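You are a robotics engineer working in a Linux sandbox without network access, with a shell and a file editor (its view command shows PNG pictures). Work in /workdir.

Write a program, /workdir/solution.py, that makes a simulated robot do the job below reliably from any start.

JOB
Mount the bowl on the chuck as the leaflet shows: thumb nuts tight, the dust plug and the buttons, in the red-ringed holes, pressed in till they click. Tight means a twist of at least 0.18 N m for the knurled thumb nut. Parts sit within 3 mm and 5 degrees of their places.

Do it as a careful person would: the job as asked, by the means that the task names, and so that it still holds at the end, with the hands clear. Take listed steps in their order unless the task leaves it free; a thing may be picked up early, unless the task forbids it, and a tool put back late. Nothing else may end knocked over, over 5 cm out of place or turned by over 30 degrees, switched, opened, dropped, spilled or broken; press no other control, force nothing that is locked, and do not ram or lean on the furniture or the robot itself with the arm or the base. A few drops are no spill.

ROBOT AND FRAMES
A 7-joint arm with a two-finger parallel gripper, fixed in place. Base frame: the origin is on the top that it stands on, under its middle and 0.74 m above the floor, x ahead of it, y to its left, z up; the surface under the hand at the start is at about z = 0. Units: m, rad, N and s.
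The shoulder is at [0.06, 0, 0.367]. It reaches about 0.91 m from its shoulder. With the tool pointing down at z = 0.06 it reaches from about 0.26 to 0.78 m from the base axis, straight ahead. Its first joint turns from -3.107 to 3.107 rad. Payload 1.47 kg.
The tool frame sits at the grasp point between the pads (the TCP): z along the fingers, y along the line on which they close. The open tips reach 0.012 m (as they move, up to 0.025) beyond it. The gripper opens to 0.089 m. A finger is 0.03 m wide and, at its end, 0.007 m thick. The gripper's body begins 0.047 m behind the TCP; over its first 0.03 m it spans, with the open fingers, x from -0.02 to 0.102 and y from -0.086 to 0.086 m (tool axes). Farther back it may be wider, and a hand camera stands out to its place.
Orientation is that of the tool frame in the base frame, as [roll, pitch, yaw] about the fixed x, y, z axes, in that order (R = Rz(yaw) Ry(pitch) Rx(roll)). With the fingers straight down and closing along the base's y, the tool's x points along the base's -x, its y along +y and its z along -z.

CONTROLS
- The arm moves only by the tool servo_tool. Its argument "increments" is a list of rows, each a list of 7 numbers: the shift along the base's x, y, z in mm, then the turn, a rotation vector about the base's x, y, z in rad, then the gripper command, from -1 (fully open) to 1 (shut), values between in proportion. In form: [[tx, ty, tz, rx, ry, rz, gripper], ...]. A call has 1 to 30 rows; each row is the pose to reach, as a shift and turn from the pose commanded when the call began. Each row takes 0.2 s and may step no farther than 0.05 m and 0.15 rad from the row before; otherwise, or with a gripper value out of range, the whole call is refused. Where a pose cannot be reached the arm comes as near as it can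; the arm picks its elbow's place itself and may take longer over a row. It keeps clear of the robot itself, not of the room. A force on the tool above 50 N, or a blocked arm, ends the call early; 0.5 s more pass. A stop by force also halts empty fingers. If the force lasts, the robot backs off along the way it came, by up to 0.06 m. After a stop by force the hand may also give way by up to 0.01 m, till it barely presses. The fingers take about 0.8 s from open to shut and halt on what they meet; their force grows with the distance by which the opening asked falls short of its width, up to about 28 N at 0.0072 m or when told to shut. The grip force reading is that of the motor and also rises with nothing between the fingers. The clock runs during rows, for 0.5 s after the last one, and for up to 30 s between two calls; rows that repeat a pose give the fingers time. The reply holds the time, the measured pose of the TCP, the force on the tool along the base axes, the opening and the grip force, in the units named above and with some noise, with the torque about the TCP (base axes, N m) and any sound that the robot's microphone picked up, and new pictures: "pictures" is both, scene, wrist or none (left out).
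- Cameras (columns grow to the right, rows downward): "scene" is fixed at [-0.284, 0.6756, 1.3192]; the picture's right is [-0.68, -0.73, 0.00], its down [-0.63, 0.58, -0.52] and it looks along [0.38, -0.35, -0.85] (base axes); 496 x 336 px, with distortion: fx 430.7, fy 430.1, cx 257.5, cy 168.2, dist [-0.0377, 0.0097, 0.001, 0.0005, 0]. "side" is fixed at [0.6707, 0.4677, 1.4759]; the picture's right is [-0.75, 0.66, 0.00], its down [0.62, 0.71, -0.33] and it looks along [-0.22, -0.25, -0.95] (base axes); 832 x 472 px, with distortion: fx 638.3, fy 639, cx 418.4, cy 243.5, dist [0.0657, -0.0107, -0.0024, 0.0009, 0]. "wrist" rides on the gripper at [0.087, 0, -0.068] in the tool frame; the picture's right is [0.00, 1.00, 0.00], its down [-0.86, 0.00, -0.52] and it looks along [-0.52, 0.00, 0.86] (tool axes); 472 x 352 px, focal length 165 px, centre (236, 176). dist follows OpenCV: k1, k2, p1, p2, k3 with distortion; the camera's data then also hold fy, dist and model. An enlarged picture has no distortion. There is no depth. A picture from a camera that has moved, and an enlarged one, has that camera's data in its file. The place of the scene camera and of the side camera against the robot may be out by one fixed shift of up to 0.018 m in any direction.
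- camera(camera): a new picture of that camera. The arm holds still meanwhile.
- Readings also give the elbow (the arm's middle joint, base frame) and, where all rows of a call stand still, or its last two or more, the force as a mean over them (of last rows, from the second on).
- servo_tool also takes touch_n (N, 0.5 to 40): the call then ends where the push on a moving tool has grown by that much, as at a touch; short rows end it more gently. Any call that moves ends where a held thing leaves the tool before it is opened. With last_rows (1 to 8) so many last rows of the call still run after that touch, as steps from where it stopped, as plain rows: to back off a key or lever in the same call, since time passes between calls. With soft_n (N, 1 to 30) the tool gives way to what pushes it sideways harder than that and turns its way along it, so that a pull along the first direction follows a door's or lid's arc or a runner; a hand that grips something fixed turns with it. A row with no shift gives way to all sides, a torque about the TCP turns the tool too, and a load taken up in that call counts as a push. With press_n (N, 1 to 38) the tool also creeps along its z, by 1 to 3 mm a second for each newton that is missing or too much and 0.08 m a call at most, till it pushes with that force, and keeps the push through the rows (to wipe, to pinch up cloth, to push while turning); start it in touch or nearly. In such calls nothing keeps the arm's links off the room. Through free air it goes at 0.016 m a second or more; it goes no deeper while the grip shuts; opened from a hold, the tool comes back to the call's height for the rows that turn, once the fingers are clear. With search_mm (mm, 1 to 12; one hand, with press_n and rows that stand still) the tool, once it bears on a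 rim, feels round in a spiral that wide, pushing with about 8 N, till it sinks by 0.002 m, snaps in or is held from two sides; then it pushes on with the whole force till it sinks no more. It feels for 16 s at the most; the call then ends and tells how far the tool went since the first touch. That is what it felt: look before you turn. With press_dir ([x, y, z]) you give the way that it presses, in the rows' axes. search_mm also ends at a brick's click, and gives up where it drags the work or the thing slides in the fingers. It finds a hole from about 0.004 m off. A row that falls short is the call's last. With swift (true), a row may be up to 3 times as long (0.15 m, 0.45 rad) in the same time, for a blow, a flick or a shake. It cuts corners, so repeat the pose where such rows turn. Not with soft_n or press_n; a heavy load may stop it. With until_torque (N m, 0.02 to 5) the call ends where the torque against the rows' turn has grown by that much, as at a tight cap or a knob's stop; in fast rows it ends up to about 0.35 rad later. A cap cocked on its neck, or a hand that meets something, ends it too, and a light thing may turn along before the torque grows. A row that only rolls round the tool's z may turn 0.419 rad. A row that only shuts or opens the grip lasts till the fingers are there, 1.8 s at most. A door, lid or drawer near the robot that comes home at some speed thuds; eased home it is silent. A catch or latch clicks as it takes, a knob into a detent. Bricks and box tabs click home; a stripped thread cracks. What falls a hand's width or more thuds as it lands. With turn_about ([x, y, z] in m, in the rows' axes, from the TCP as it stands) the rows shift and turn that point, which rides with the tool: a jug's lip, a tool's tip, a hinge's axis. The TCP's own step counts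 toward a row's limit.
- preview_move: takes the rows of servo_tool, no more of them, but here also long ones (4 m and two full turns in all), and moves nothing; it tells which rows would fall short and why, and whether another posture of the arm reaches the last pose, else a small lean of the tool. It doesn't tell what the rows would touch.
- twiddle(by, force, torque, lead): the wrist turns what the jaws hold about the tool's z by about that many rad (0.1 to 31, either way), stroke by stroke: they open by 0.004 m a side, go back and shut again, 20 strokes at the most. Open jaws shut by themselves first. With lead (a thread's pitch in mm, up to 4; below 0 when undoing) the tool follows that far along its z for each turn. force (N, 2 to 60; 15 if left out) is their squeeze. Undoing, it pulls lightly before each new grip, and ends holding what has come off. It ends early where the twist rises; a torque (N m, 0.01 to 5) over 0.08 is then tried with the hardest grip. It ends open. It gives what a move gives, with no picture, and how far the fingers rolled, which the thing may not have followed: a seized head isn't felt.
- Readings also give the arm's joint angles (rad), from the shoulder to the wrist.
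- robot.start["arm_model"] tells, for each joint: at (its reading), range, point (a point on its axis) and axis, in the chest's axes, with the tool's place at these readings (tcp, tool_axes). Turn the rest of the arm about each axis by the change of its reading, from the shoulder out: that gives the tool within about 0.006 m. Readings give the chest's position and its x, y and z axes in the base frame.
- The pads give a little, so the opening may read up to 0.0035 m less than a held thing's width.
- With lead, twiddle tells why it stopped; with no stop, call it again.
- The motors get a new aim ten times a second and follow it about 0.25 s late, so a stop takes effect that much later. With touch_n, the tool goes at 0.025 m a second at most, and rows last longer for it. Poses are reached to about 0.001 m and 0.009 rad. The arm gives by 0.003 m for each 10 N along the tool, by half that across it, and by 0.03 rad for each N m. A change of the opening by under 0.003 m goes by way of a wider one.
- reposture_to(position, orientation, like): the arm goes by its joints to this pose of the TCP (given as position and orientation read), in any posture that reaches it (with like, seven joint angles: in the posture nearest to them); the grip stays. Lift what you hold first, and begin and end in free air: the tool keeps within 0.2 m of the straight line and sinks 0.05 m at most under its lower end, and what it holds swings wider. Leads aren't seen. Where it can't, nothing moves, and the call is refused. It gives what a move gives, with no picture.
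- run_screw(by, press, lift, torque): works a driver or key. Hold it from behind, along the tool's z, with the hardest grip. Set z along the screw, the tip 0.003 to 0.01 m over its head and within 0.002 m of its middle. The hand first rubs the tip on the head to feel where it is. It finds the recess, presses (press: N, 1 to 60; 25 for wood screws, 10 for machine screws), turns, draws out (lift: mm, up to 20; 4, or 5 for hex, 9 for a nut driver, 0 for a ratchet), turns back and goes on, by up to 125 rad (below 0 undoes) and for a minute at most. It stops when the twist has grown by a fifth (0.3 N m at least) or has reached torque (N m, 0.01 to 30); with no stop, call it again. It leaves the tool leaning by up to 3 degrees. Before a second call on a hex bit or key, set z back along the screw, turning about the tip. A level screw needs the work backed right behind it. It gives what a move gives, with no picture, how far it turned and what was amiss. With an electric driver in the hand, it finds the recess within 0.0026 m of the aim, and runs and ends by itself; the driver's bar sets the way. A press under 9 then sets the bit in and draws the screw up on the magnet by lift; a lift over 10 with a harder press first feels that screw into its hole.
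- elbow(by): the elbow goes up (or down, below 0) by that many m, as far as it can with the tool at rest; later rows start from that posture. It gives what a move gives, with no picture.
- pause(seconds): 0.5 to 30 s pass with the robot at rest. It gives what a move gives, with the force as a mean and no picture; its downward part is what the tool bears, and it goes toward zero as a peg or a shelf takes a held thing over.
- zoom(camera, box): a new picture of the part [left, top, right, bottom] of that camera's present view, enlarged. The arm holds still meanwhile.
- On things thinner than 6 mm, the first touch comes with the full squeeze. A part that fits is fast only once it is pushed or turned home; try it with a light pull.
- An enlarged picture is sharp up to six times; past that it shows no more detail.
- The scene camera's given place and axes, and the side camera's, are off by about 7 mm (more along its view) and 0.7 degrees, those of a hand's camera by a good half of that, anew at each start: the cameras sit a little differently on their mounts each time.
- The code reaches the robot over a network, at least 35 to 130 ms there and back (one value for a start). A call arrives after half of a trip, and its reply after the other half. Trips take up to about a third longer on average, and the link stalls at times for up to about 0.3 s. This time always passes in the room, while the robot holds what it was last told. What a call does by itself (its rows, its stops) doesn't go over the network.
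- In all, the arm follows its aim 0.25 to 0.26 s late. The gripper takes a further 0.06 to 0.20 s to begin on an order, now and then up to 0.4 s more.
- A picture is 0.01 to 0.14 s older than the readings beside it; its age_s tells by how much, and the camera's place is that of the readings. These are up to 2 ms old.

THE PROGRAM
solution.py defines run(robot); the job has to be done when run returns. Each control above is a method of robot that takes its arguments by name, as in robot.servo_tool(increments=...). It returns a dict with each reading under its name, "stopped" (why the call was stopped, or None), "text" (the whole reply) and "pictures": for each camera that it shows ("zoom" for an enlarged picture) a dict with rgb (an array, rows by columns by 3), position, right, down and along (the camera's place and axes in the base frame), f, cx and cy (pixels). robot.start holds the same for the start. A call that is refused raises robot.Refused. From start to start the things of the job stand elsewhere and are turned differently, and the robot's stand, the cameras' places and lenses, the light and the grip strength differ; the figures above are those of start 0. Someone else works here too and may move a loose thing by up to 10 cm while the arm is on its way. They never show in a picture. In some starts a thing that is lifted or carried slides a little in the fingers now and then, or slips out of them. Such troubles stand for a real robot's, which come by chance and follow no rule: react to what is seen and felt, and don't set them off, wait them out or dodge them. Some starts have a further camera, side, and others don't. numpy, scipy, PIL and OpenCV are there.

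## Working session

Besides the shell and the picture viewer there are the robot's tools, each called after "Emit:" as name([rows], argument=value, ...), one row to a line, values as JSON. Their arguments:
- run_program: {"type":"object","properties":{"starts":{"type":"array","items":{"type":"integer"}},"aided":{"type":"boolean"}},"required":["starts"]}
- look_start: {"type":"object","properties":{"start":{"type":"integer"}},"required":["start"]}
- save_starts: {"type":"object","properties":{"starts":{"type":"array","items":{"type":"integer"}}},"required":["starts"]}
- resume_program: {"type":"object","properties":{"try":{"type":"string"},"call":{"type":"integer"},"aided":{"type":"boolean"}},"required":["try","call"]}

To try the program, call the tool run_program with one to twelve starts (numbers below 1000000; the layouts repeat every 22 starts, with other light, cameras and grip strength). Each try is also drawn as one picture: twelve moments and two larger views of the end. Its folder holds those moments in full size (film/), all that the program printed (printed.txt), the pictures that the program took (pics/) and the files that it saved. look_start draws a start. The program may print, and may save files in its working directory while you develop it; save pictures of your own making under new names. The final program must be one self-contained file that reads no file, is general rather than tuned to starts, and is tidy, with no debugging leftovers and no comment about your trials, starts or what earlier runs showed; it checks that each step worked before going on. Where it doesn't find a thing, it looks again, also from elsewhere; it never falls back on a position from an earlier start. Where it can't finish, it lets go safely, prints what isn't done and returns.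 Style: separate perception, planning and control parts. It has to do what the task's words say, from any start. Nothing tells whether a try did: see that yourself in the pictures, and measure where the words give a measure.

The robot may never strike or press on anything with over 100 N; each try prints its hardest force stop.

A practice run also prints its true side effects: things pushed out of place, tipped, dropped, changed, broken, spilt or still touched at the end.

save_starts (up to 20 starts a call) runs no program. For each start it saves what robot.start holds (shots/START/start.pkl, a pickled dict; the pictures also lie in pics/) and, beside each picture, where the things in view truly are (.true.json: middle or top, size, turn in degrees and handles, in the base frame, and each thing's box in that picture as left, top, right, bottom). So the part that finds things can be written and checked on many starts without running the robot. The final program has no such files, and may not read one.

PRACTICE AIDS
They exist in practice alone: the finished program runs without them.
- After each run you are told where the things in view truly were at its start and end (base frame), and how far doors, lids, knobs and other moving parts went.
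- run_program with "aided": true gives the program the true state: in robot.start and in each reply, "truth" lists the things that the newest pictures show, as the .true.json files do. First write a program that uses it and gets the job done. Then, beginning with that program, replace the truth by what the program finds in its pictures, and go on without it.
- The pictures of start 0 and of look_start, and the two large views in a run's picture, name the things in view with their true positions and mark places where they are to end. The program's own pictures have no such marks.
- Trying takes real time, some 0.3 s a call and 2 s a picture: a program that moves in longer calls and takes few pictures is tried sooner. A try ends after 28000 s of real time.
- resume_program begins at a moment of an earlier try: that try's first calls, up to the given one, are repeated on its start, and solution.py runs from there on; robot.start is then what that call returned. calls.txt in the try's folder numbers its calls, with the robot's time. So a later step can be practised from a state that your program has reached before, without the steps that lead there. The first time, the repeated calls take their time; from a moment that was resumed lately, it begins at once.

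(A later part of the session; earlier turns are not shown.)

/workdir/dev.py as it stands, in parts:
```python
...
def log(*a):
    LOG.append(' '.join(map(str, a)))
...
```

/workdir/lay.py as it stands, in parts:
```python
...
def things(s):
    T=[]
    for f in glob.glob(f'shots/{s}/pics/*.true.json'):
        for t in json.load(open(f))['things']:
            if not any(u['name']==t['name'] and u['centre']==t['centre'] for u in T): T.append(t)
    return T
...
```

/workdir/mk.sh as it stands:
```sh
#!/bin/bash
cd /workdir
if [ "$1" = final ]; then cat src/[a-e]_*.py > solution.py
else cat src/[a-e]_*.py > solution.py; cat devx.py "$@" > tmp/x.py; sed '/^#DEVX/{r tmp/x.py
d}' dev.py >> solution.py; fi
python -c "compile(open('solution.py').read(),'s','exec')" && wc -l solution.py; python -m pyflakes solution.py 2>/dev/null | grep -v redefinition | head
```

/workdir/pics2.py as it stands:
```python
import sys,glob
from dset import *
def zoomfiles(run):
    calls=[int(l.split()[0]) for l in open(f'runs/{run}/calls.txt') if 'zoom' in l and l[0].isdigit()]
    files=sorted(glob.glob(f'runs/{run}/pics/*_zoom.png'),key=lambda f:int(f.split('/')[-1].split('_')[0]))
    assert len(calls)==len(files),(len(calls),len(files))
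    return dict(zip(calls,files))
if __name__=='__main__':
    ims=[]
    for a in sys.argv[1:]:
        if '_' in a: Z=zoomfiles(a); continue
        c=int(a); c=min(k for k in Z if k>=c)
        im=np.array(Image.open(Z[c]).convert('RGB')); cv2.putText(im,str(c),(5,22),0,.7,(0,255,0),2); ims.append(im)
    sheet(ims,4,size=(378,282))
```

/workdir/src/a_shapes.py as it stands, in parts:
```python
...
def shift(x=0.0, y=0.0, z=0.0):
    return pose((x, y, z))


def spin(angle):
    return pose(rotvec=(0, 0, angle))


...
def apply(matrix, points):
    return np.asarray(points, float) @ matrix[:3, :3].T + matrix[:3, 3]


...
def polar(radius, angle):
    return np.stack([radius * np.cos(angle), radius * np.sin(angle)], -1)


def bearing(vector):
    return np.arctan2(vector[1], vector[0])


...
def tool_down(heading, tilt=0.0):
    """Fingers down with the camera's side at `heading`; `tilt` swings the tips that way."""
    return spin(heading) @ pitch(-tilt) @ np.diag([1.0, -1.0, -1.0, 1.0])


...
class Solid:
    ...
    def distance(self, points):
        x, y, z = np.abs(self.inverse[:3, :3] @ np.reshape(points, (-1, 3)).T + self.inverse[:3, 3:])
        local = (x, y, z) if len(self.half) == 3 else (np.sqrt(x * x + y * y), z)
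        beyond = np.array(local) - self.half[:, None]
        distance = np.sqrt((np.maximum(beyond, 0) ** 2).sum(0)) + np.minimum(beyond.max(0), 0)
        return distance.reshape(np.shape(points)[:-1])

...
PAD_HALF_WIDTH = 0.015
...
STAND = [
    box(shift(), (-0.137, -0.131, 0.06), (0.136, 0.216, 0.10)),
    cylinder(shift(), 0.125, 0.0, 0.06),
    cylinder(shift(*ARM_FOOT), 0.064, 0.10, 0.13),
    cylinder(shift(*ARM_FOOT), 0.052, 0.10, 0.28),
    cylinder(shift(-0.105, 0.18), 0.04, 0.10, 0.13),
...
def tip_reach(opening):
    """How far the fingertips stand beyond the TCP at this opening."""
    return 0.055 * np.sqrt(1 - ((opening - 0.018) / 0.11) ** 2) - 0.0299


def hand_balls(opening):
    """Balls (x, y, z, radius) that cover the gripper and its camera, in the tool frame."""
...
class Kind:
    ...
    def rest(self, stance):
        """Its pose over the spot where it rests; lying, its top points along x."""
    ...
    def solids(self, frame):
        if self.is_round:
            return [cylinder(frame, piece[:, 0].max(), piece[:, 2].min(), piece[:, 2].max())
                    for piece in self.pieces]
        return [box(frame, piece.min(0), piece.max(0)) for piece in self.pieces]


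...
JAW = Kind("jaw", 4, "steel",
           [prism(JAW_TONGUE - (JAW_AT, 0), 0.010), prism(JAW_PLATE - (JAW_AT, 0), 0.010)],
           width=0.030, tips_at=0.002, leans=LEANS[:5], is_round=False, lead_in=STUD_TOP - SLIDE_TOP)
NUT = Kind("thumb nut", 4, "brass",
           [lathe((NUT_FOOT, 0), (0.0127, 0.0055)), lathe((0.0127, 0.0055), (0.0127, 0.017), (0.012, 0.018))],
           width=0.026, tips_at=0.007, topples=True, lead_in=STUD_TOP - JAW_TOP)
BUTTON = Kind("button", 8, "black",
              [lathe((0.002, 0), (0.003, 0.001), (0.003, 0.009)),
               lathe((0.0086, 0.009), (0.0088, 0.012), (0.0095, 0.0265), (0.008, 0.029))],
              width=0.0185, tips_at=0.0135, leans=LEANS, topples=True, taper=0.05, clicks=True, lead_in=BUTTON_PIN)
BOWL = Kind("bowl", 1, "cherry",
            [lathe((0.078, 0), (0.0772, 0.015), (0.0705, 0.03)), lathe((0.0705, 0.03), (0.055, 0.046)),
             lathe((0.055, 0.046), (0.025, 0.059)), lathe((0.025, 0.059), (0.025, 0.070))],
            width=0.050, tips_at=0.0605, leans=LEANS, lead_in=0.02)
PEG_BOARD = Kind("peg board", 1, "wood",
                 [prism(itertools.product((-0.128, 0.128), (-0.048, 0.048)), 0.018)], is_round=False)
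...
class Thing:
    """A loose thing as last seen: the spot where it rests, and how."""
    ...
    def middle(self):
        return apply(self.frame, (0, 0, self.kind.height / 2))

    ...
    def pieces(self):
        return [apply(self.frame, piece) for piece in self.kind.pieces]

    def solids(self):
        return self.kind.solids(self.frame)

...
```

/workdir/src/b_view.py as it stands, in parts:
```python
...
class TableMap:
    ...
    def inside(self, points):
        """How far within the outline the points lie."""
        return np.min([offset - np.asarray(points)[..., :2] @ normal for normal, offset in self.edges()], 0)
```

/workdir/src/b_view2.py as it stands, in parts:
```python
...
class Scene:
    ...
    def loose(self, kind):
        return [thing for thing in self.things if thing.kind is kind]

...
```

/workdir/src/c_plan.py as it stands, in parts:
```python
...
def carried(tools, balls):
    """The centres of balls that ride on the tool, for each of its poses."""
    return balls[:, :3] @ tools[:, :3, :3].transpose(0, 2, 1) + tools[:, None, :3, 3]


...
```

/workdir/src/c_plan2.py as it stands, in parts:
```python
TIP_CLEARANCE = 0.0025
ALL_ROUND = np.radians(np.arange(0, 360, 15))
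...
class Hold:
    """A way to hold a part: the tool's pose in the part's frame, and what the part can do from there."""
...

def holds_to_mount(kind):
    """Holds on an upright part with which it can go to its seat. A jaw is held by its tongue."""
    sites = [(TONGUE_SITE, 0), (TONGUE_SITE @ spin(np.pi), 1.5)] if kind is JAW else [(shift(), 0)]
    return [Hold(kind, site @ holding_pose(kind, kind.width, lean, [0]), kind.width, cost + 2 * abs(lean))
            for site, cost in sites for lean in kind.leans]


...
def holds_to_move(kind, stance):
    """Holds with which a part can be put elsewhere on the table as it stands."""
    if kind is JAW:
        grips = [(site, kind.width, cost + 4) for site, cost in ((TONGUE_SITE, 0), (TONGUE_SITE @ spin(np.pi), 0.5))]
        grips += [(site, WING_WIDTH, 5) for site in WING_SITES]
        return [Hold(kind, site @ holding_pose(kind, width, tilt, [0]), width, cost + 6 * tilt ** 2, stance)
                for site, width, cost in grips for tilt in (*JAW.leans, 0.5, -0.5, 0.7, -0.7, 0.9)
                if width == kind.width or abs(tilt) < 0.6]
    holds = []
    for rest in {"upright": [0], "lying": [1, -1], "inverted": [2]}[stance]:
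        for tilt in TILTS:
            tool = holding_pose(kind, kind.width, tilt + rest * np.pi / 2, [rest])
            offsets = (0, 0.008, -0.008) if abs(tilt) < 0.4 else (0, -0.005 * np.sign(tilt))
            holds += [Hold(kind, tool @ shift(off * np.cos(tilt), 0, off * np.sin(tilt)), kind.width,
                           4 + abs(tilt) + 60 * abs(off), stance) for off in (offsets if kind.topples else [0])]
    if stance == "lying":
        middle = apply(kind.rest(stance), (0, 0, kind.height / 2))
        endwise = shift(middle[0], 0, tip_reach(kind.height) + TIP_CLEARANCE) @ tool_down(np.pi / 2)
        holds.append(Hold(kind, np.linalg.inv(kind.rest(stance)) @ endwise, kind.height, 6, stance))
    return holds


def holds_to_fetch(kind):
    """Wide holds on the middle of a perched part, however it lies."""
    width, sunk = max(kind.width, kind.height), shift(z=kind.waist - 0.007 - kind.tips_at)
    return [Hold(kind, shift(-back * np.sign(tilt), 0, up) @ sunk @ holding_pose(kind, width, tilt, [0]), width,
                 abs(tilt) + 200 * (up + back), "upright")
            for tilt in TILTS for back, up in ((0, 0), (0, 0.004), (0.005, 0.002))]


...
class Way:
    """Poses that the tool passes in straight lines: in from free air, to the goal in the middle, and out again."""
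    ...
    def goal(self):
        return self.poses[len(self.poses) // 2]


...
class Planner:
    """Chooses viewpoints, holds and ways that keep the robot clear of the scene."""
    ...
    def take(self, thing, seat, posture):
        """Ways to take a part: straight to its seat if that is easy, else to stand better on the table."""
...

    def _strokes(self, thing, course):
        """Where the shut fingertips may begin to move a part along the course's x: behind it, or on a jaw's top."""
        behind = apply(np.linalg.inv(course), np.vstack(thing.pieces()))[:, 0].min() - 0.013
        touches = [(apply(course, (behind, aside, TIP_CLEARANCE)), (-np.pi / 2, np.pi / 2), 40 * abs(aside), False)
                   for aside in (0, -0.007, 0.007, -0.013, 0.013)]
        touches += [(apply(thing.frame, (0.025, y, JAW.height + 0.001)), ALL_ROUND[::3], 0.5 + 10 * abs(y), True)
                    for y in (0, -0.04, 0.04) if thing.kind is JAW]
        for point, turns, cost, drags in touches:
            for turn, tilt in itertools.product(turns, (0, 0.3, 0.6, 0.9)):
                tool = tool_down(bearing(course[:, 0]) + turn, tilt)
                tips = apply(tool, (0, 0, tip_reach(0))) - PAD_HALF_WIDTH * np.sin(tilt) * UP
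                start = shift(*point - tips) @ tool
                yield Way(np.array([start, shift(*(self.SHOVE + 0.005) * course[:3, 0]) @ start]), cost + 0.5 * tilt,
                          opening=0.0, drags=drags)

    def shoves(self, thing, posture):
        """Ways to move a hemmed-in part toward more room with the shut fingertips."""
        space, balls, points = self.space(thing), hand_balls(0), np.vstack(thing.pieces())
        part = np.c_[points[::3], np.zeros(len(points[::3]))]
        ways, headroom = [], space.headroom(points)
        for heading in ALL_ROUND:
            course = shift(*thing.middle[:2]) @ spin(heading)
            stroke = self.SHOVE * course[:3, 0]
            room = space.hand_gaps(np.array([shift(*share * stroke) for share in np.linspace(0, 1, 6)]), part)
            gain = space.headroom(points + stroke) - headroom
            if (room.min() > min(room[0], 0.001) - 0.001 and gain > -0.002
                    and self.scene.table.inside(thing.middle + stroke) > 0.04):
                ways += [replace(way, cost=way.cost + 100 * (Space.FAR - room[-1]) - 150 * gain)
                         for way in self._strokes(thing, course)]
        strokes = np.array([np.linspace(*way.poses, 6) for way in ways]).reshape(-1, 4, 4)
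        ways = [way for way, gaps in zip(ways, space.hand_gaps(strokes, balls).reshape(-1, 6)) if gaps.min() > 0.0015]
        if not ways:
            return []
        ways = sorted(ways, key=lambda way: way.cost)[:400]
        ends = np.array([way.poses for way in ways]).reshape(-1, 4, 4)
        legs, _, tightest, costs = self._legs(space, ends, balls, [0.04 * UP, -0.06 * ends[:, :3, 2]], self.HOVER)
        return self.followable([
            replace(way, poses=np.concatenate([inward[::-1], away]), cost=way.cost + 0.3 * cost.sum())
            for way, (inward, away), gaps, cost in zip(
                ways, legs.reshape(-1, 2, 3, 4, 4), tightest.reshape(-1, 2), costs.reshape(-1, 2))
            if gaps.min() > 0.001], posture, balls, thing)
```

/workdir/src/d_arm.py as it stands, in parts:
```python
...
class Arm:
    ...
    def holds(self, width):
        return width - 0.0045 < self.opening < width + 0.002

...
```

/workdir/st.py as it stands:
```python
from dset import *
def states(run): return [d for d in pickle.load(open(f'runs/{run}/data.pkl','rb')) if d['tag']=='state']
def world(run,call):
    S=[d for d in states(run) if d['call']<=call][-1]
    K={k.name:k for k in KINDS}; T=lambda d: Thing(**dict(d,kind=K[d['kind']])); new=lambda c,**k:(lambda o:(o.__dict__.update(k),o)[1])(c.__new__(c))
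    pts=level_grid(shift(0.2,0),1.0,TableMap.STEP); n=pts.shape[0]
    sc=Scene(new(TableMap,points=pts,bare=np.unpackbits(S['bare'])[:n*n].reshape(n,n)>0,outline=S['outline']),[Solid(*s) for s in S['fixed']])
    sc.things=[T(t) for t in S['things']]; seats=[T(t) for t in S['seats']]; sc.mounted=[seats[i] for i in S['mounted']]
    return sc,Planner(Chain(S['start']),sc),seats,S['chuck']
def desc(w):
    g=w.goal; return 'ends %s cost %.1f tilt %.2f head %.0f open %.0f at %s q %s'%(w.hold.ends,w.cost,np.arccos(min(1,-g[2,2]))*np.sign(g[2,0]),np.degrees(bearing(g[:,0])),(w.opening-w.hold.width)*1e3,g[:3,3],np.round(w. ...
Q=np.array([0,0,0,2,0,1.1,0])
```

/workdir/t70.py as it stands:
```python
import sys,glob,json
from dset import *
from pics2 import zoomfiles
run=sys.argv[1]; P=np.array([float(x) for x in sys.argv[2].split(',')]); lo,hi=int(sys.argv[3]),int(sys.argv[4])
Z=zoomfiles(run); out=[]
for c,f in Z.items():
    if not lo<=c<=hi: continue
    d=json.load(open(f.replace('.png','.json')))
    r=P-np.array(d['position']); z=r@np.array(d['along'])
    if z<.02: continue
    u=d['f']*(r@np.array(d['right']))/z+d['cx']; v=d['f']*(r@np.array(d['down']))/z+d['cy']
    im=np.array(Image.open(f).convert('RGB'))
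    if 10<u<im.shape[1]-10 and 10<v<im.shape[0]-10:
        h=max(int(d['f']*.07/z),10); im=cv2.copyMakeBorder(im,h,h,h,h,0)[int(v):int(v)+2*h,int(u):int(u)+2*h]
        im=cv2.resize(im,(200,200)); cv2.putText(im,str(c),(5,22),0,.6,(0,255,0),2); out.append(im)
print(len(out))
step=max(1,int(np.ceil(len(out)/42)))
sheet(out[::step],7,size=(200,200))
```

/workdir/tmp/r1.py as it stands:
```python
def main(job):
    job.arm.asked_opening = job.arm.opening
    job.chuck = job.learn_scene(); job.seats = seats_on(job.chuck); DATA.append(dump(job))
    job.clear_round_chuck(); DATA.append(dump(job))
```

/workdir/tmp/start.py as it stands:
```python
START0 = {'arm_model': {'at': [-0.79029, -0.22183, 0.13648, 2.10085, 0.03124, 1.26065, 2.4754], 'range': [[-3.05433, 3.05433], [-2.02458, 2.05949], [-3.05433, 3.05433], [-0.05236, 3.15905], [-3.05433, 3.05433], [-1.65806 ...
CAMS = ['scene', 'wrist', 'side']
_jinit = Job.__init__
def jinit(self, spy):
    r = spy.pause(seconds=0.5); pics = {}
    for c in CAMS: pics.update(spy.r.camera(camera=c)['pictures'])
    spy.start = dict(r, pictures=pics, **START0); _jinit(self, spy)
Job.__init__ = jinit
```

```bash
cd /workdir && python - <<'E'
import re
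p='src/c_plan2.py'; s=open(p).read()
old=s[s.index('    def _strokes(self, thing, course):'):s.index('    def shoves(self, thing, posture):')]
new='''    def _strokes(self, thing, course):
        """Where the shut fingertips may begin to move a part along the course's x: behind it, or on a jaw's top.

        The more the fingers tilt, the more they touch with their lower corner alone."""
        behind = apply(np.linalg.inv(course), np.vstack(thing.pieces()))[:, 0].min() - 0.013
        for tilt in (0, 0.3, 0.6, 0.9):
            touches = [(apply(course, (behind, aside * np.cos(tilt), TIP_CLEARANCE)), turn, 40 * abs(aside), False)
                       for aside in (0, -0.007, 0.007, -0.013, 0.013) for turn in (-np.pi / 2, np.pi / 2)]
            touches += [(apply(thing.frame, (0.025, y, JAW.height + 0.001)), turn, 0.5 + 10 * abs(y), True)
                        for y in (0, -0.04, 0.04) for turn in ALL_ROUND[::3] if thing.kind is JAW]
            for point, turn, cost, drags in touches:
                tool = tool_down(bearing(course[:, 0]) + turn, tilt)
                tips = apply(tool, [(-PAD_HALF_WIDTH * share, 0, tip_reach(0)) for share in (min(tilt / 0.7, 1), 1)])
                start = shift(*point - (*tips[0, :2], tips[1, 2])) @ tool
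                yield Way(np.array([start, shift(*(self.SHOVE + 0.005) * course[:3, 0]) @ start]), cost + 0.5 * tilt,
                          opening=0.0, drags=drags)

'''
open(p,'w').write(s.replace(old,new))
E
cat dset.py | head -20
cat > t71.py <<'E'
from st import *
import time
sc,pl,seats,chuck=world('055_start130',999)
b=min(sc.loose(BUTTON),key=lambda t:np.linalg.norm(t.middle[:2]-(.183,-.136)))
print(b.middle,b.stance,np.degrees(b.heading),[ (t.kind.name,t.middle.round(3)) for t in sc.things if np.linalg.norm(t.middle-b.middle)<.25])
for mounted in ([],seats[:-1]):
    sc.mounted=mounted; t0=time.time()
    W=pl.shoves(b,Q); print(len(W),time.time()-t0)
    seen=[]
    for w in W:
        k=w.poses[2][:3,3].round(4).tolist()
        if k in seen: continue
        seen.append(k); d=(w.poses[3]-w.poses[2])[:3,3]
        pts=carried(np.linspace(w.poses[2],w.poses[3],20),hand_balls(0))
        print('cost %.1f course %.0f tilt %.2f head %.0f depth %.1f'%(w.cost,np.degrees(bearing(d)),np.arccos(-w.goal[2,2]),np.degrees(bearing(w.goal[:,0])),-1e3*min(s.distance(pts).min() for s in b.solids())),k)
        if len(seen)>7: break
E
python t71.py
```

```text
import pickle,time,glob,sys
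from PIL import Image
exec(''.join(open(f).read() for f in sorted(glob.glob('src/[abc]_*.py'))))
np.set_printoptions(precision=4,suppress=True,linewidth=170)
SETS={int(f.split('start')[1].split('/')[0]):f for f in glob.glob('runs/01[678]_start*/data.pkl')}
def load(s):
    D=pickle.load(open(SETS[s],'rb')); D['cast']=View(D['start']['pictures']['wrist']); return D
def sheet(ims,cols,name='tmp/m.png',size=None):
    if size: ims=[cv2.resize(i,size,interpolation=cv2.INTER_AREA) for i in ims]
    ims=list(ims)+[ims[0]*0]*(-len(ims)%cols)
    Image.fromarray(np.vstack([np.hstack(ims[i:i+cols]) for i in range(0,len(ims),cols)])).save(name)
def full(s):
    D=load(s); S=[View(p,D['cast']) for tag,p,*_ in D['shots'] if tag=='survey']; D['fixed']=[View(p) for k,p in D['start']['pictures'].items() if k!='wrist']
    tm=TableMap(S+D['fixed']); V=[View(p,D['cast']) for tag,p,*_ in D['shots'] if tag=='chuck']
    mount=np.linalg.inv(pose(D['start']['position'],Rotation.from_euler('xyz',D['start']['orientation']).as_rotvec()))@D['cast'].given
    for v,x in zip(S+V,D['shots']): v.frame=v.given=x[2]@mount
    f=f'tmp/calb{s}.pkl'
    try: C,seat=pickle.load(open(f,'rb'))
    except: C,seat=calibrate(V+S,find_chuck(S,tm)); pickle.dump((C,seat),open(f,'wb'))
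    P=[(tag[1],View(p,D['cast']),T,w) for tag,p,T,w,q in D['shots'] if tag[0]=='part']
[ 0.1832 -0.136   0.0089] lying 156.75323916092535 [('button', array([ 0.183, -0.136,  0.009])), ('dust plug', array([ 0.048, -0.345,  0.02 ])), ('button', array([ 0.098, -0.354,  0.014])), ('peg board', array([ 0.184, -0.332,  0.009])), ('button', array([ 0.307, -0.278,  0.014])), ('button', array([ 0.288, -0.223,  0.014])), ('thumb nut', array([ 0.424, -0.194,  0.009])), ('button', array([ 0.358, -0.275,  0.014]))]
0 0.3523752689361572
0 0.6611425876617432
```

```bash
cd /workdir && python t70.py 052_start130 0.205,-0.145,0.009 48 200
```

```text
33
```

View /workdir/tmp/m.png

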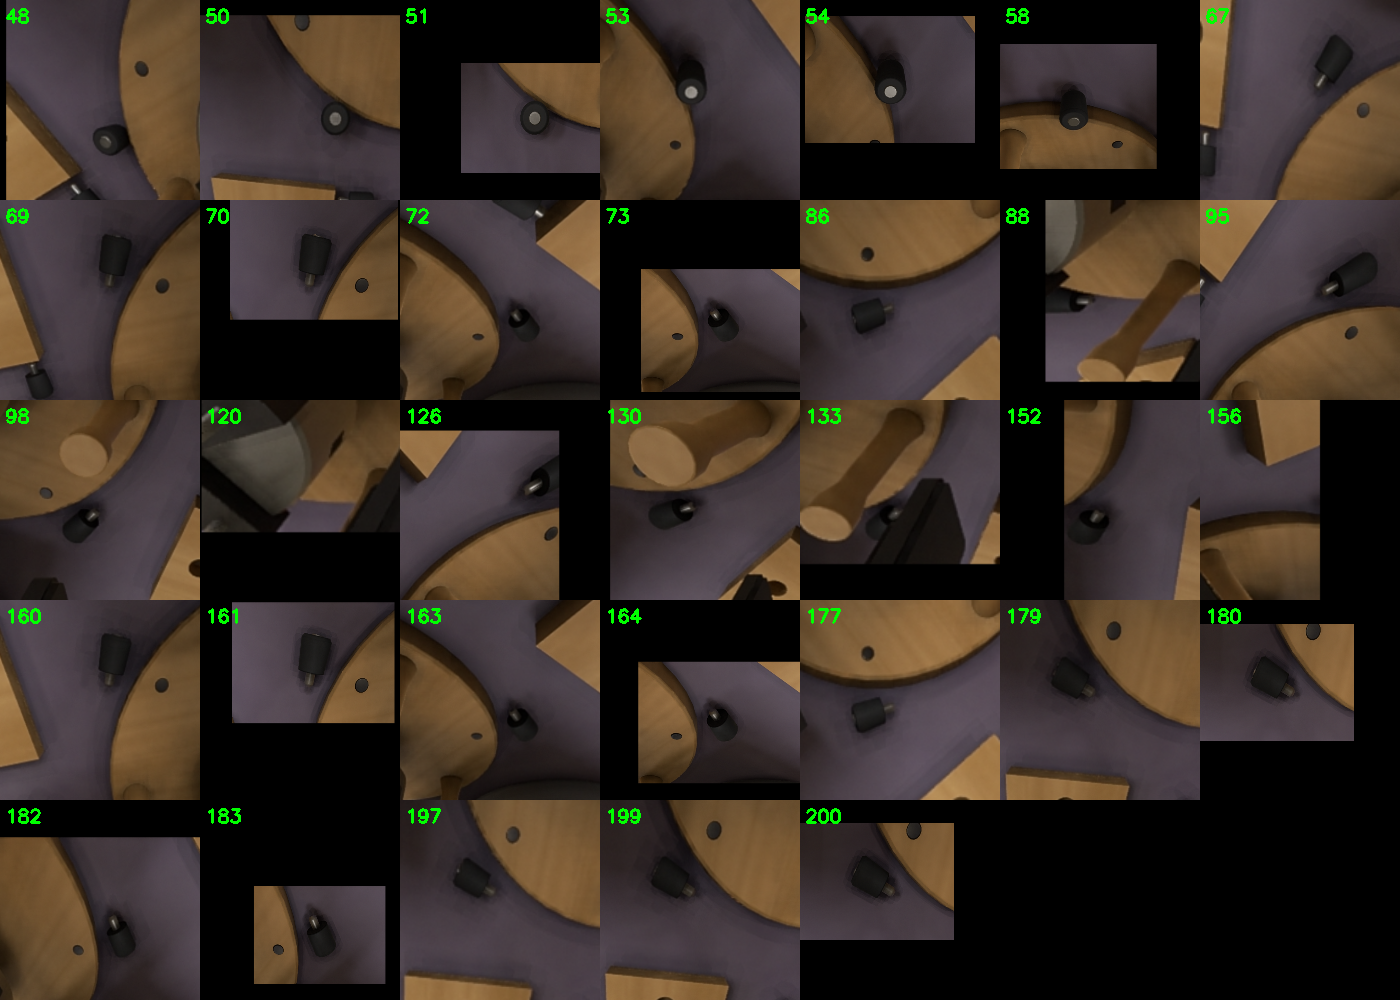

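```bash
cd /workdir && python - <<'E'
p='src/c_plan2.py'; s=open(p).read()
old=s[s.index('    if stance == "lying":\n        middle = apply(kind.rest'):s.index('def holds_to_fetch')]
new='''    for tilt, side in itertools.product((0, 0.3, 0.6, 0.9), (-1, 1)) if stance == "lying" else ():
        middle, tool = apply(kind.rest(stance), (0, 0, kind.height / 2)), tool_down(side * np.pi / 2, tilt)
        endwise = shift(middle[0], 0, TIP_CLEARANCE) @ on_tips(tool, kind.height)
        holds.append(Hold(kind, np.linalg.inv(kind.rest(stance)) @ endwise, kind.height, 6 + tilt, stance))
    return holds


'''
s=s.replace(old,new)
s=s.replace('''def holds_to_mount(kind):''','''def on_tips(tool, opening):
    """The turned tool shifted so that its fingertips stand on the origin: tilted, they do so with their corner."""
    share = min(tool[2, 0] / 0.65, 1)
    touch, corner = apply(tool, [(-PAD_HALF_WIDTH * part, 0, tip_reach(opening)) for part in (share, 1)])
    return shift(*-touch[:2], -corner[2]) @ tool


def holds_to_mount(kind):''')
old=s[s.index('    def _strokes(self, thing, course):'):s.index('    def shoves(self, thing, posture):')]
new='''    def _strokes(self, thing, course):
        """Where the shut fingertips may begin to move a part along the course's x: behind it, or on a jaw's top."""
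        behind = apply(np.linalg.inv(course), np.vstack(thing.pieces()))[:, 0].min() - 0.013
        for tilt in (0, 0.3, 0.6, 0.9):
            touches = [(apply(course, (behind, aside * np.cos(tilt), TIP_CLEARANCE)), turn, 40 * abs(aside), False)
                       for aside in (0, -0.007, 0.007, -0.013, 0.013) for turn in (-np.pi / 2, np.pi / 2)]
            touches += [(apply(thing.frame, (0.025, y, JAW.height + 0.001)), turn, 0.5 + 10 * abs(y), True)
                        for y in (0, -0.04, 0.04) for turn in ALL_ROUND[::3] if thing.kind is JAW]
            for point, turn, cost, drags in touches:
                start = shift(*point) @ on_tips(tool_down(bearing(course[:, 0]) + turn, tilt), 0)
                yield Way(np.array([start, shift(*(self.SHOVE + 0.005) * course[:3, 0]) @ start]), cost + 0.5 * tilt,
                          opening=0.0, drags=drags)

'''
open(p,'w').write(s.replace(old,new))
E
cat >> t71.py <<'E'
    W=pl.take(b,None,Q); print('take',len(W))
    for w in W[:3]: print(desc(w), w.hold.width)
E
python t71.py; ./mk.sh tmp/start.py tmp/r1.py; sed -n 44,66p runs/052_start130/calls.txt
```

```text
[ 0.1832 -0.136   0.0089] lying 156.75323916092535 [('button', array([ 0.183, -0.136,  0.009])), ('dust plug', array([ 0.048, -0.345,  0.02 ])), ('button', array([ 0.098, -0.354,  0.014])), ('peg board', array([ 0.184, -0.332,  0.009])), ('button', array([ 0.307, -0.278,  0.014])), ('button', array([ 0.288, -0.223,  0.014])), ('thumb nut', array([ 0.424, -0.194,  0.009])), ('button', array([ 0.358, -0.275,  0.014]))]
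0 0.3352346420288086
take 27
ends lying cost 10.9 tilt 0.90 head 67 open 16 at [ 0.1792 -0.1453  0.0297] q [-2.3  0.3  0.9  2.7  0.3  1.1 -2.8] 0.029
ends lying cost 10.9 tilt 0.90 head 67 open 16 at [ 0.1792 -0.1453  0.0297] q [-2.5  0.4  1.   2.7  0.2  1.  -2.7] 0.029
ends lying cost 10.9 tilt 0.90 head 67 open 16 at [ 0.1792 -0.1453  0.0297] q [-2.5  0.4  1.   2.7  0.2  1.  -2.7] 0.029
0 0.735205888748169
take 29
ends lying cost 11.2 tilt 0.90 head 67 open 16 at [ 0.1792 -0.1453  0.0297] q [-2.3  0.4  0.8  2.6  0.2  1.1 -2.7] 0.029
ends lying cost 11.3 tilt 0.90 head 67 open 16 at [ 0.1792 -0.1453  0.0297] q [-2.5  0.4  0.9  2.6  0.1  1.1 -2.7] 0.029
ends lying cost 11.3 tilt 0.90 head 67 open 16 at [ 0.1792 -0.1453  0.0297] q [-2.5  0.4  1.   2.6  0.1  1.1 -2.6] 0.029
2337 solution.py
44 42.4 s zoom
45 45.3 s reposture_to
46 45.4 s zoom
47 46.6 s reposture_to
48 46.8 s zoom
49 51.3 s reposture_to
50 51.5 s zoom
51 51.6 s zoom
52 55.6 s reposture_to
53 55.8 s zoom
54 55.9 s zoom
55 61.0 s servo_tool
56 62.3 s reposture_to
57 62.5 s preview_move
58 62.6 s zoom
59 65.1 s servo_tool
60 67.5 s servo_tool
61 69.0 s servo_tool
62 70.2 s servo_tool
63 72.6 s servo_tool
64 74.4 s servo_tool
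65 77.7 s reposture_to
66 79.1 s servo_tool
```

Emit:
resume_program(try="052_start130", call=47, aided=true)

```text
start 130: the program ran to its end; ended at 310 s after 175 calls; force stops 0; side effects: none; picture: runs/056_start130/film.png
truly, at the start (base frame, m): bowl jaw middle [0.242, 0.18, 0.005], turned -103.0 degrees; bowl jaw middle [0.056, 0.284, 0.005], turned 74.0 degrees; bowl jaw middle [0.4, 0.16, 0.005], turned -4.0 degrees; bowl jaw middle [0.449, 0.456, 0.005], turned 1.0 degrees; upturned cherry bowl middle [0.508, -0.332, 0.035], turned 159.0 degrees; red dust plug middle [0.052, -0.344, 0.02], turned 7.0 degrees; knurled thumb nut middle [0.448, -0.049, 0.009], turned 102.0 degrees; rubber button middle [0.227, -0.154, 0.015], turned 132.0 degrees; rubber button middle [0.251, -0.212, 0.009], turned 94.0 degrees; knurled thumb nut middle [0.509, -0.107, 0.009], turned -99.0 degrees; rubber button middle [0.289, -0.223, 0.015], turned 34.0 degrees; rubber button middle [0.101, -0.346, 0.015], turned 162.0 degrees; knurled thumb nut middle [0.469, 0.006, 0.009], turned -173.0 degrees; rubber button middle [0.358, -0.275, 0.015], turned -131.0 degrees; rubber button middle [0.1, -0.45, 0.015], turned 98.0 degrees; knurled thumb nut middle [0.424, -0.194, 0.009], turned -159.0 degrees
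truly, at the end (base frame, m): bowl jaw middle [0.242, 0.18, 0.005], turned -103.0 degrees; bowl jaw middle [0.056, 0.284, 0.005], turned 74.0 degrees; bowl jaw middle [0.4, 0.16, 0.005], turned -4.0 degrees; bowl jaw middle [0.449, 0.456, 0.005], turned 1.0 degrees; upturned cherry bowl middle [0.508, -0.332, 0.035], turned 159.0 degrees; red dust plug middle [0.052, -0.344, 0.02], turned 7.0 degrees; knurled thumb nut middle [0.448, -0.049, 0.009], turned 102.0 degrees; rubber button middle [-0.017, -0.444, 0.009], turned 48.0 degrees; rubber button middle [0.337, -0.397, 0.009], turned 39.0 degrees; knurled thumb nut middle [0.509, -0.107, 0.009], turned -99.0 degrees; rubber button middle [0.289, -0.223, 0.015], turned 34.0 degrees; rubber button middle [0.101, -0.346, 0.015], turned 162.0 degrees; knurled thumb nut middle [0.469, 0.006, 0.009], turned -173.0 degrees; rubber button middle [0.358, -0.275, 0.015], turned -131.0 degrees; rubber button middle [0.1, -0.45, 0.015], turned 98.0 degrees; knurled thumb nut middle [0.424, -0.194, 0.009], turned -159.0 degrees
[69] setback: the fingers did not close on the button as they should button upright [ 0.227  -0.1534]
[171] done
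calls 172 real 236s cpu 50s
```

```bash
cd /workdir && sed -n '52,135p' runs/056_start130/log.txt | grep -v "zoom\|reposture" | cut -c1-200
```

```text
== inspect button upright [ 0.2254 -0.159 ]
   measured upright 0.74 head 0 true tilt 0 err [-0.   0.6 -0.5]
== take button upright [ 0.227  -0.1534]
60 122s servo_tool (1, [0.0, 0.0, 0.0], 0.22, {}) -> [0.2086, -0.14, 0.1485] F [-0.22, -0.12, -0.16] M [-0.02, 0.01, 0.02] w 34.8 g0  
   way: ends upright cost 6.7 tilt -0.50 open 16 goal [ 0.225  -0.1605  0.0427]
64 126s servo_tool (2, [0.0, -0.0, -46.0], 0.22, {'touch_n': 5}) -> [0.2253, -0.1605, 0.0828] F [-0.2, -0.5, 0.5] M [0.01, 0.0, 0.01] w 34.8 g0  
65 128s servo_tool (9, [0.0, 0.0, -40.0], 0.22, {'touch_n': 4}) -> [0.2256, -0.1607, 0.0427] F [0.1, 0.1, 0.5] M [-0.01, -0.01, -0.01] w 34.8 g0  
66 130s servo_tool (2, [0.0, 0.0, 0.0], 1.0, {}) -> [0.2256, -0.1606, 0.0428] F [-0.01, -0.01, 0.07] M [-0.04, -0.01, -0.01] w 0.2 g23  
67 131s servo_tool (1, [0.0, 0.0, 0.0], 0.22, {}) -> [0.2255, -0.1606, 0.0427] F [0.15, 0.33, -0.05] M [-0.01, 0.0, 0.02] w 34.9 g0  
68 134s servo_tool (9, [0.0, 0.0, 40.0], 0.22, {}) -> [0.2253, -0.1605, 0.0827] F [0.2, 0.0, 0.5] M [0.05, -0.02, -0.02] w 34.9 g0  
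69 135s servo_tool (6, [0.0, 0.0, 60.5], 0.22, {}) -> [0.2237, -0.1604, 0.1439] F [0.5, 0.4, 0.2] M [-0.03, 0.02, 0.0] w 34.9 g0  
!! setback: the fingers did not close on the button as they should button upright [ 0.227  -0.1534]
== search button
71 140s servo_tool (1, [0.0, 0.0, 0.0], -1.0, {}) -> [0.3037, -0.1373, 0.2223] F [-0.03, -0.02, 0.12] M [-0.01, 0.02, 0.01] w 88.5 g0  
== inspect button upright [ 0.1808 -0.1352]
   measured lying 0.75 head 157 true tilt 87 err [-0.3  0.8 -0.1]
== take button lying [ 0.1784 -0.1334]
79 151s servo_tool (1, [0.0, 0.0, 0.0], -0.01, {}) -> [0.2493, -0.2109, 0.1411] F [-0.03, -0.16, 0.24] M [0.01, 0.01, -0.02] w 44.8 g0  
   way: ends lying cost 10.8 tilt 0.90 open 16 goal [ 0.1787 -0.1445  0.0297]
84 159s servo_tool (2, [-0.0, -0.0, -56.6], -0.01, {'touch_n': 5}) -> [0.1789, -0.1438, 0.0695] F [0.1, 0.4, -0.1] M [-0.02, -0.01, 0.02] w 44.8 g0  
85 162s servo_tool (9, [0.0, 0.0, -40.0], -0.01, {'touch_n': 4}) -> [0.1787, -0.1449, 0.0299] F [0.3, -0.9, 0.6] M [-0.01, -0.02, -0.01] w 44.8 g0  
86 163s servo_tool (2, [0.0, 0.0, 0.0], 1.0, {}) -> [0.1787, -0.1448, 0.0299] F [0.1, -0.15, 0.11] M [-0.03, 0.01, 0.0] w 29.5 g28  
87 166s servo_tool (9, [0.0, 0.0, 40.0], 1.0, {}) -> [0.1786, -0.1448, 0.07] F [-0.4, 0.2, -0.5] M [-0.03, 0.0, 0.0] w 29.5 g28  
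88 168s servo_tool (6, [0.0, 0.0, 60.5], 1.0, {}) -> [0.1783, -0.144, 0.1294] F [-0.4, 0.4, -0.4] M [-0.01, -0.02, 0.01] w 29.5 g27  
== put_down lying
   way: ends lying cost 7.7 tilt 0.90 open 16 goal [-0.0241 -0.4506  0.0299]
91 175s servo_tool (3, [-0.0, -0.0, -60.5], 1.0, {'touch_n': 4}) -> [-0.0243, -0.4507, 0.0699] F [0.1, -0.3, -0.7] M [-0.04, -0.01, -0.03] w 29.5 g28  
92 177s servo_tool (7, [0.0, 0.0, -34.0], 1.0, {'touch_n': 3}) -> [-0.0246, -0.4508, 0.0367] F [-0.5, 0.1, -0.9] M [-0.01, -0.02, 0.0] w 29.5 g28  
93 180s servo_tool (23, [0.0, 0.0, -11.0], 1.0, {'touch_n': 1.5}) -> [-0.0242, -0.4508, 0.0297] F [0.3, -0.1, 0.0] M [0.0, -0.02, 0.01] w 29.5 g28 stopped in row 16: the force on the tool changed by a
94 181s servo_tool (1, [0.0, 0.0, 0.0], -0.01, {}) -> [-0.0242, -0.4508, 0.0296] F [0.24, -0.11, -0.11] M [0.0, -0.01, -0.03] w 45.2 g0  
95 183s servo_tool (6, [0.1, 0.2, 40.2], -0.01, {}) -> [-0.0241, -0.4503, 0.0698] F [0.0, 0.2, -0.1] M [0.0, 0.03, 0.0] w 45.2 g0  
96 184s servo_tool (2, [0.0, 0.0, 56.4], -0.01, {}) -> [-0.0235, -0.4504, 0.1264] F [0.0, 0.4, 0.9] M [0.01, -0.01, -0.01] w 45.2 g0  
== inspect thumb nut upright [ 0.451  -0.0489]
100 194s servo_tool (1, [0.0, 0.0, 0.0], -1.0, {}) -> [0.4914, -0.12, 0.1209] F [0.02, 0.1, -0.15] M [0.06, 0.01, 0.01] w 88.3 g0  
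   measured upright 0.89 head 0 true tilt 0 err [-0.4 -0.   0. ]
== inspect button lying [ 0.2561 -0.2123]
   measured lying 0.78 head 0 true tilt 87 err [ 0.5 -0.4 -0.1]
== take button lying [ 0.2561 -0.2124]
114 214s servo_tool (1, [0.0, 0.0, 0.0], 0.22, {}) -> [0.2258, -0.2123, 0.1434] F [-0.06, -0.13, 0.08] M [0.01, -0.01, 0.02] w 34.6 g0  
   way: ends lying cost 6.6 tilt 0.05 open 16 goal [ 0.2552 -0.2124  0.0272]
118 219s servo_tool (2, [0.0, 0.0, -58.0], 0.22, {'touch_n': 5}) -> [0.2547, -0.2123, 0.0671] F [-0.3, 0.2, -0.7] M [-0.01, 0.0, -0.01] w 34.6 g0  
119 222s servo_tool (9, [0.0, 0.0, -40.0], 0.22, {'touch_n': 4}) -> [0.255, -0.2135, 0.0271] F [0.7, -0.5, -0.5] M [0.02, 0.0, -0.02] w 34.6 g0  
120 223s servo_tool (2, [0.0, 0.0, 0.0], 1.0, {}) -> [0.2547, -0.2128, 0.0272] F [0.13, -0.18, 0.08] M [-0.01, 0.01, -0.04] w 18.8 g28  
121 226s servo_tool (9, [0.0, 0.0, 40.0], 1.0, {}) -> [0.2556, -0.2124, 0.0672] F [-0.5, -0.6, -0.5] M [0.01, 0.0, -0.02] w 18.8 g28  
```

```bash
cd /workdir && cat > t72.py <<'E'
import glob,re,collections
C=collections.defaultdict(lambda:[0,0,[]])
for f in sorted(glob.glob('runs/0[345]*/log.txt')):
    if int(f[5:8])<33: continue
    L=open(f).read().split('\n')
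    for i,l in enumerate(L):
        m=re.match(r'== take (.*) (upright|lying|inverted) ',l)
        if not m: continue
        way=None; bad=None
        for k in L[i+1:]:
            w=re.match(r'   way: ends (\w+) cost ([\d.]+) tilt (\S+) open (\d+)',k)
            if w and not way: way=w
            if k.startswith('!! setback'): bad=k; break
            if k.startswith('=='): break
        if way and m[1] in('button','dust plug','thumb nut'):
            key=(m[1],m[2],way[1],round(float(way[3]),1),way[4]); C[key][0]+=1
            if bad and 'not where' not in bad: C[key][1]+=1; C[key][2].append(f[5:17]+bad[12:45])
for k in sorted(C): print(k,C[k][0],C[k][1],C[k][2][:3])
E
python t72.py | cut -c1-230
```

```text
('button', 'inverted', 'inverted', -0.3, '16') 1 0 []
('button', 'inverted', 'lying', -0.5, '16') 10 0 []
('button', 'inverted', 'lying', -0.5, '7') 2 1 ['042_start46/the fingers could not get round t']
('button', 'lying', 'lying', -0.3, '16') 1 0 []
('button', 'lying', 'lying', -0.1, '16') 3 2 ['048_start117the fingers could not get round t', '050_start117the fingers could not get round t']
('button', 'lying', 'lying', 0.1, '16') 3 0 []
('button', 'lying', 'lying', 0.3, '16') 1 0 []
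('button', 'lying', 'lying', 0.6, '16') 1 1 ['050_start117the fingers could not get round t']
('button', 'lying', 'lying', 0.9, '16') 1 0 []
('button', 'lying', 'upright', -0.4, '16') 6 0 []
('button', 'lying', 'upright', -0.3, '16') 17 0 []
('button', 'lying', 'upright', -0.3, '7') 1 0 []
('button', 'lying', 'upright', 1.1, '16') 1 0 []
('button', 'upright', 'seated', -0.3, '16') 91 0 []
('button', 'upright', 'seated', -0.2, '16') 51 0 []
('button', 'upright', 'seated', 0.0, '16') 168 2 ['035_start9/lthe button is not in the fingers ', '044_start210the fingers did not close on the ']
('button', 'upright', 'seated', 0.2, '16') 2 0 []
('button', 'upright', 'seated', 0.5, '16') 4 0 []
('button', 'upright', 'upright', -0.7, '16') 13 1 ['035_start13/the fingers did not close on the ']
('button', 'upright', 'upright', -0.5, '16') 5 1 ['056_start130the fingers did not close on the ']
('button', 'upright', 'upright', -0.3, '16') 3 1 ['042_start45/the button is not in the fingers ']
('button', 'upright', 'upright', 0.0, '16') 2 0 []
('button', 'upright', 'upright', 0.2, '16') 3 0 []
('button', 'upright', 'upright', 0.2, '7') 1 0 []
('button', 'upright', 'upright', 0.7, '16') 2 0 []
('button', 'upright', 'upright', 1.1, '16') 2 0 []
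('dust plug', 'lying', 'upright', -0.4, '7') 2 0 []
('dust plug', 'upright', 'seated', -0.3, '16') 2 0 []
('dust plug', 'upright', 'seated', -0.2, '16') 12 0 []
('dust plug', 'upright', 'seated', 0.0, '16') 21 0 []
('dust plug', 'upright', 'seated', 0.2, '16') 1 0 []
('thumb nut', 'inverted', 'lying', -0.4, '16') 2 0 []
('thumb nut', 'lying', 'lying', 0.0, '16') 1 0 []
('thumb nut', 'lying', 'upright', -0.5, '16') 1 0 []
('thumb nut', 'lying', 'upright', -0.4, '16') 5 0 []
('thumb nut', 'upright', 'seated', 0.0, '16') 153 5 ['035_start24/the fingers did not close on the ', '042_start51/the fingers did not close on the ', '044_start209the thumb nut is not in the finge']
('thumb nut', 'upright', 'seated', 0.0, '7') 2 1 ['042_start54/the fingers could not get round t']
('thumb nut', 'upright', 'upright', -0.7, '16') 2 0 []
('thumb nut', 'upright', 'upright', -0.5, '16') 1 0 []
('thumb nut', 'upright', 'upright', -0.3, '16') 1 0 []
('thumb nut', 'upright', 'upright', -0.3, '7') 1 0 []
('thumb nut', 'upright', 'upright', 0.0, '16') 20 5 ['035_start22/the thumb nut is not in the finge', '035_start33/the fingers did not close on the ', '042_start62/the fingers did not close on the ']
('thumb nut', 'upright', 'upright', 0.2, '16') 5 1 ['035_start36/the thumb nut is not in the finge']
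('thumb nut', 'upright', 'upright', 1.1, '16') 2 0 []
```

```bash
cd /workdir && nproc && cat > t73.py <<'E'
from st import *
import multiprocessing as mp, os
RUNS=sorted(os.path.basename(f) for f in glob.glob('runs/04[24]_start*'))
def case(a):
    run,seed=a; rng=np.random.default_rng(seed)
    sc,pl,seats,chuck=world(run,9999)
    sc.things=[t for t in sc.things if t.kind in (PEG_BOARD,BOWL)]
    jaws=seed%2; sc.mounted=seats[:-1] if jaws else []
    kind=BUTTON if seed%4<2 else NUT
    for _ in range(1000):
        p=chuck[:2,3]+polar(rng.uniform(.133,.19),rng.uniform(-np.pi,np.pi))
        b=Thing(kind,shift(*p)@spin(rng.uniform(-np.pi,np.pi)),'lying' if kind is BUTTON else rng.choice(['upright','inverted']),blur=0)
        pts=np.vstack(b.pieces())
        if min(s.distance(pts).min() for s in sc.solids()+STAND)>0 and sc.table.inside(b.middle)>.03: break
    sc.things.append(b); p0=b.middle[:2].copy(); hist=''
    for n in range(7):
        W=pl.take(b,None,Q)
        if W: hist+='T'; break
        W=pl.shoves(b,Q)
        if not W: hist+='X'; break
        d=(W[0].poses[3]-W[0].poses[2])[:3,3]; b.spot=shift(*d*.85)@b.spot; hist+='s'
    return run,seed,jaws,kind.name,p0.round(3).tolist(),round(np.degrees(b.heading)),chuck[:2,3].round(2).tolist(),hist
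if __name__=='__main__':
    with mp.Pool(int(os.environ.get('NP',4))) as P: R=P.map(case,[(RUNS[s//4%len(RUNS)],s) for s in range(int(sys.argv[1]))],4)
    print(collections.Counter((r[2],r[-1]) for r in R).most_common())
    for r in R:
        if r[-1][-1]!='T': print(r)
E
export OMP_NUM_THREADS=1 OPENBLAS_NUM_THREADS=1; time python t73.py 384
```

```text
2
[((0, 'T'), 173), ((1, 'T'), 158), ((1, 'X'), 27), ((0, 'X'), 17), ((1, 'sT'), 7), ((0, 'sT'), 2)]
('042_start45', 1, 1, 'button', [0.179, -0.027], -128, [0.33, -0.08], 'X')
('042_start46', 7, 1, 'thumb nut', [0.145, -0.079], 99, [0.28, -0.18], 'X')
('042_start48', 8, 0, 'button', [0.177, 0.086], -65, [0.33, 0.07], 'X')
('042_start49', 12, 0, 'button', [0.192, 0.023], -112, [0.33, -0.03], 'X')
('042_start52', 25, 1, 'button', [0.189, -0.076], -102, [0.33, -0.08], 'X')
('042_start54', 29, 1, 'button', [0.133, 0.223], -173, [0.23, 0.33], 'X')
('044_start117', 53, 1, 'button', [0.18, -0.048], 60, [0.33, 0.07], 'X')
('044_start209', 56, 0, 'button', [0.086, 0.193], 173, [0.25, 0.21], 'X')
('044_start210', 60, 0, 'button', [0.11, 0.188], -160, [0.25, 0.21], 'X')
('044_start211', 65, 1, 'button', [0.19, 0.12], 34, [0.33, 0.07], 'X')
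('044_start213', 72, 0, 'button', [0.15, -0.033], -97, [0.33, -0.03], 'X')
('044_start214', 78, 0, 'thumb nut', [0.145, 0.05], 7, [0.28, -0.03], 'X')
('044_start215', 80, 0, 'button', [0.161, -0.049], -167, [0.33, -0.03], 'X')
('044_start215', 83, 1, 'thumb nut', [0.185, -0.072], 46, [0.33, -0.03], 'X')
('044_start216', 84, 0, 'button', [0.139, 0.018], 90, [0.28, -0.08], 'X')
('044_start216', 85, 1, 'button', [0.164, 0.025], 106, [0.28, -0.08], 'X')
('044_start217', 91, 1, 'thumb nut', [0.204, 0.15], 115, [0.33, 0.07], 'X')
('044_start218', 95, 1, 'thumb nut', [0.14, 0.055], -99, [0.28, -0.03], 'X')
('042_start48', 105, 1, 'button', [0.165, 0.082], -145, [0.33, 0.07], 'X')
('042_start48', 106, 0, 'thumb nut', [0.147, 0.022], -136, [0.33, 0.07], 'X')
('042_start54', 126, 0, 'thumb nut', [0.118, 0.246], 114, [0.23, 0.33], 'X')
('042_start63', 141, 1, 'button', [0.16, 0.073], -179, [0.33, 0.07], 'X')
('042_start63', 143, 1, 'thumb nut', [0.175, 0.093], 2, [0.33, 0.07], 'X')
('044_start113', 144, 0, 'button', [0.163, 0.009], -72, [0.33, 0.07], 'X')
('044_start211', 163, 1, 'thumb nut', [0.154, 0.039], 24, [0.33, 0.07], 'X')
('044_start213', 168, 0, 'button', [0.188, -0.07], 114, [0.33, -0.03], 'X')
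('044_start214', 172, 0, 'button', [0.149, 0.034], 32, [0.28, -0.03], 'X')
('044_start215', 179, 1, 'thumb nut', [0.157, 0.038], 166, [0.33, -0.03], 'X')
('042_start51', 215, 1, 'thumb nut', [0.153, 0.017], 178, [0.33, 0.07], 'X')
('042_start61', 229, 1, 'button', [0.176, 0.062], -178, [0.33, -0.03], 'X')
('042_start63', 237, 1, 'button', [0.193, -0.006], -105, [0.33, 0.07], 'X')
('044_start113', 240, 0, 'button', [0.16, 0.059], -94, [0.33, 0.07], 'X')
('044_start211', 256, 0, 'button', [0.161, 0.081], 178, [0.33, 0.07], 'X')
('042_start46', 293, 1, 'button', [0.184, -0.032], -73, [0.28, -0.18], 'X')
('042_start51', 309, 1, 'button', [0.199, 0.014], 174, [0.33, 0.07], 'X')
('042_start54', 317, 1, 'button', [0.185, 0.15], 174, [0.23, 0.33], 'X')
('042_start60', 321, 1, 'button', [0.133, 0.063], -6, [0.28, -0.03], 'X')
('042_start62', 330, 0, 'thumb nut', [0.149, -0.135], -32, [0.28, -0.08], 'X')
('044_start113', 339, 1, 'thumb nut', [0.207, 0.156], 154, [0.33, 0.07], 'X')
('044_start117', 343, 1, 'thumb nut', [0.174, -0.016], -85, [0.33, 0.07], 'X')
('044_start211', 353, 1, 'button', [0.161, 0.007], 86, [0.33, 0.07], 'X')
('044_start214', 367, 1, 'thumb nut', [0.141, 0.038], 88, [0.28, -0.03], 'X')
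('044_start218', 380, 0, 'button', [0.134, -0.058], 59, [0.28, -0.03], 'X')
('044_start218', 381, 1, 'button', [0.186, 0.113], -68, [0.28, -0.03], 'X')
real	3m56.474s
user	7m16.618s
sys	0m20.475s
```

```bash
cd /workdir && cat > t74.py <<'E'
import t73
from t73 import *
import dset
SEEDS=[1,7,8,12,25,29,53,56,60,65,72,78,80,83,84,85,91,95,105,106,126,141,143,144,163,168,172,179,215,229,237,240,256,293,309,317,321,330,339,343,353,367,380,381]
def strokes(self, thing, course):
    back = apply(np.linalg.inv(course), np.vstack(thing.pieces()))[:, 0].min()
    tips = hand_balls(0); tips=tips[tips[:,3]==0][:,:3]
    for tilt, turn in itertools.product((0, 0.3, 0.6, 0.9, 1.15), np.radians(np.arange(0,360,30))):
        tool = on_tips(tool_down(turn, tilt), 0); p=apply(tool,tips); lead=p[p[:,2]<0.017][:,0].max()
        if tilt*-np.cos(turn)>0.61: continue
        for aside in (0,-0.005,0.005):
            start = course @ shift(back-0.005-lead, aside, TIP_CLEARANCE) @ tool
            yield Way(np.array([start, shift(*(self.SHOVE + 0.005) * course[:3, 0]) @ start]), 40*abs(aside) + 0.5 * tilt+abs(np.cos(turn)), opening=0.0)
Planner._strokes=strokes
if __name__=='__main__':
    with mp.Pool(2) as P: R=P.map(case,[(RUNS[s//4%len(RUNS)],s) for s in SEEDS],4)
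    print(collections.Counter((r[2],r[-1]) for r in R).most_common())
    for r in R:
        if r[-1]!='X': print(r)
E
export OMP_NUM_THREADS=1 OPENBLAS_NUM_THREADS=1; time python t74.py
```

```text
[((1, 'X'), 21), ((0, 'X'), 12), ((1, 'sX'), 5), ((0, 'sX'), 3), ((0, 'sT'), 1), ((0, 'sssssX'), 1), ((1, 'sT'), 1)]
('042_start45', 1, 1, 'button', [0.179, -0.027], -128, [0.33, -0.08], 'sX')
('042_start49', 12, 0, 'button', [0.192, 0.023], -112, [0.33, -0.03], 'sT')
('044_start209', 56, 0, 'button', [0.086, 0.193], 173, [0.25, 0.21], 'sssssX')
('044_start211', 65, 1, 'button', [0.19, 0.12], 34, [0.33, 0.07], 'sX')
('044_start216', 84, 0, 'button', [0.139, 0.018], 90, [0.28, -0.08], 'sX')
('044_start217', 91, 1, 'thumb nut', [0.204, 0.15], 115, [0.33, 0.07], 'sX')
('042_start48', 106, 0, 'thumb nut', [0.147, 0.022], -136, [0.33, 0.07], 'sX')
('044_start113', 144, 0, 'button', [0.163, 0.009], -72, [0.33, 0.07], 'sX')
('042_start63', 237, 1, 'button', [0.193, -0.006], -105, [0.33, 0.07], 'sX')
('042_start54', 317, 1, 'button', [0.185, 0.15], 174, [0.23, 0.33], 'sT')
('044_start113', 339, 1, 'thumb nut', [0.207, 0.156], 154, [0.33, 0.07], 'sX')
real	0m55.710s
user	1m25.143s
sys	0m19.468s
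```

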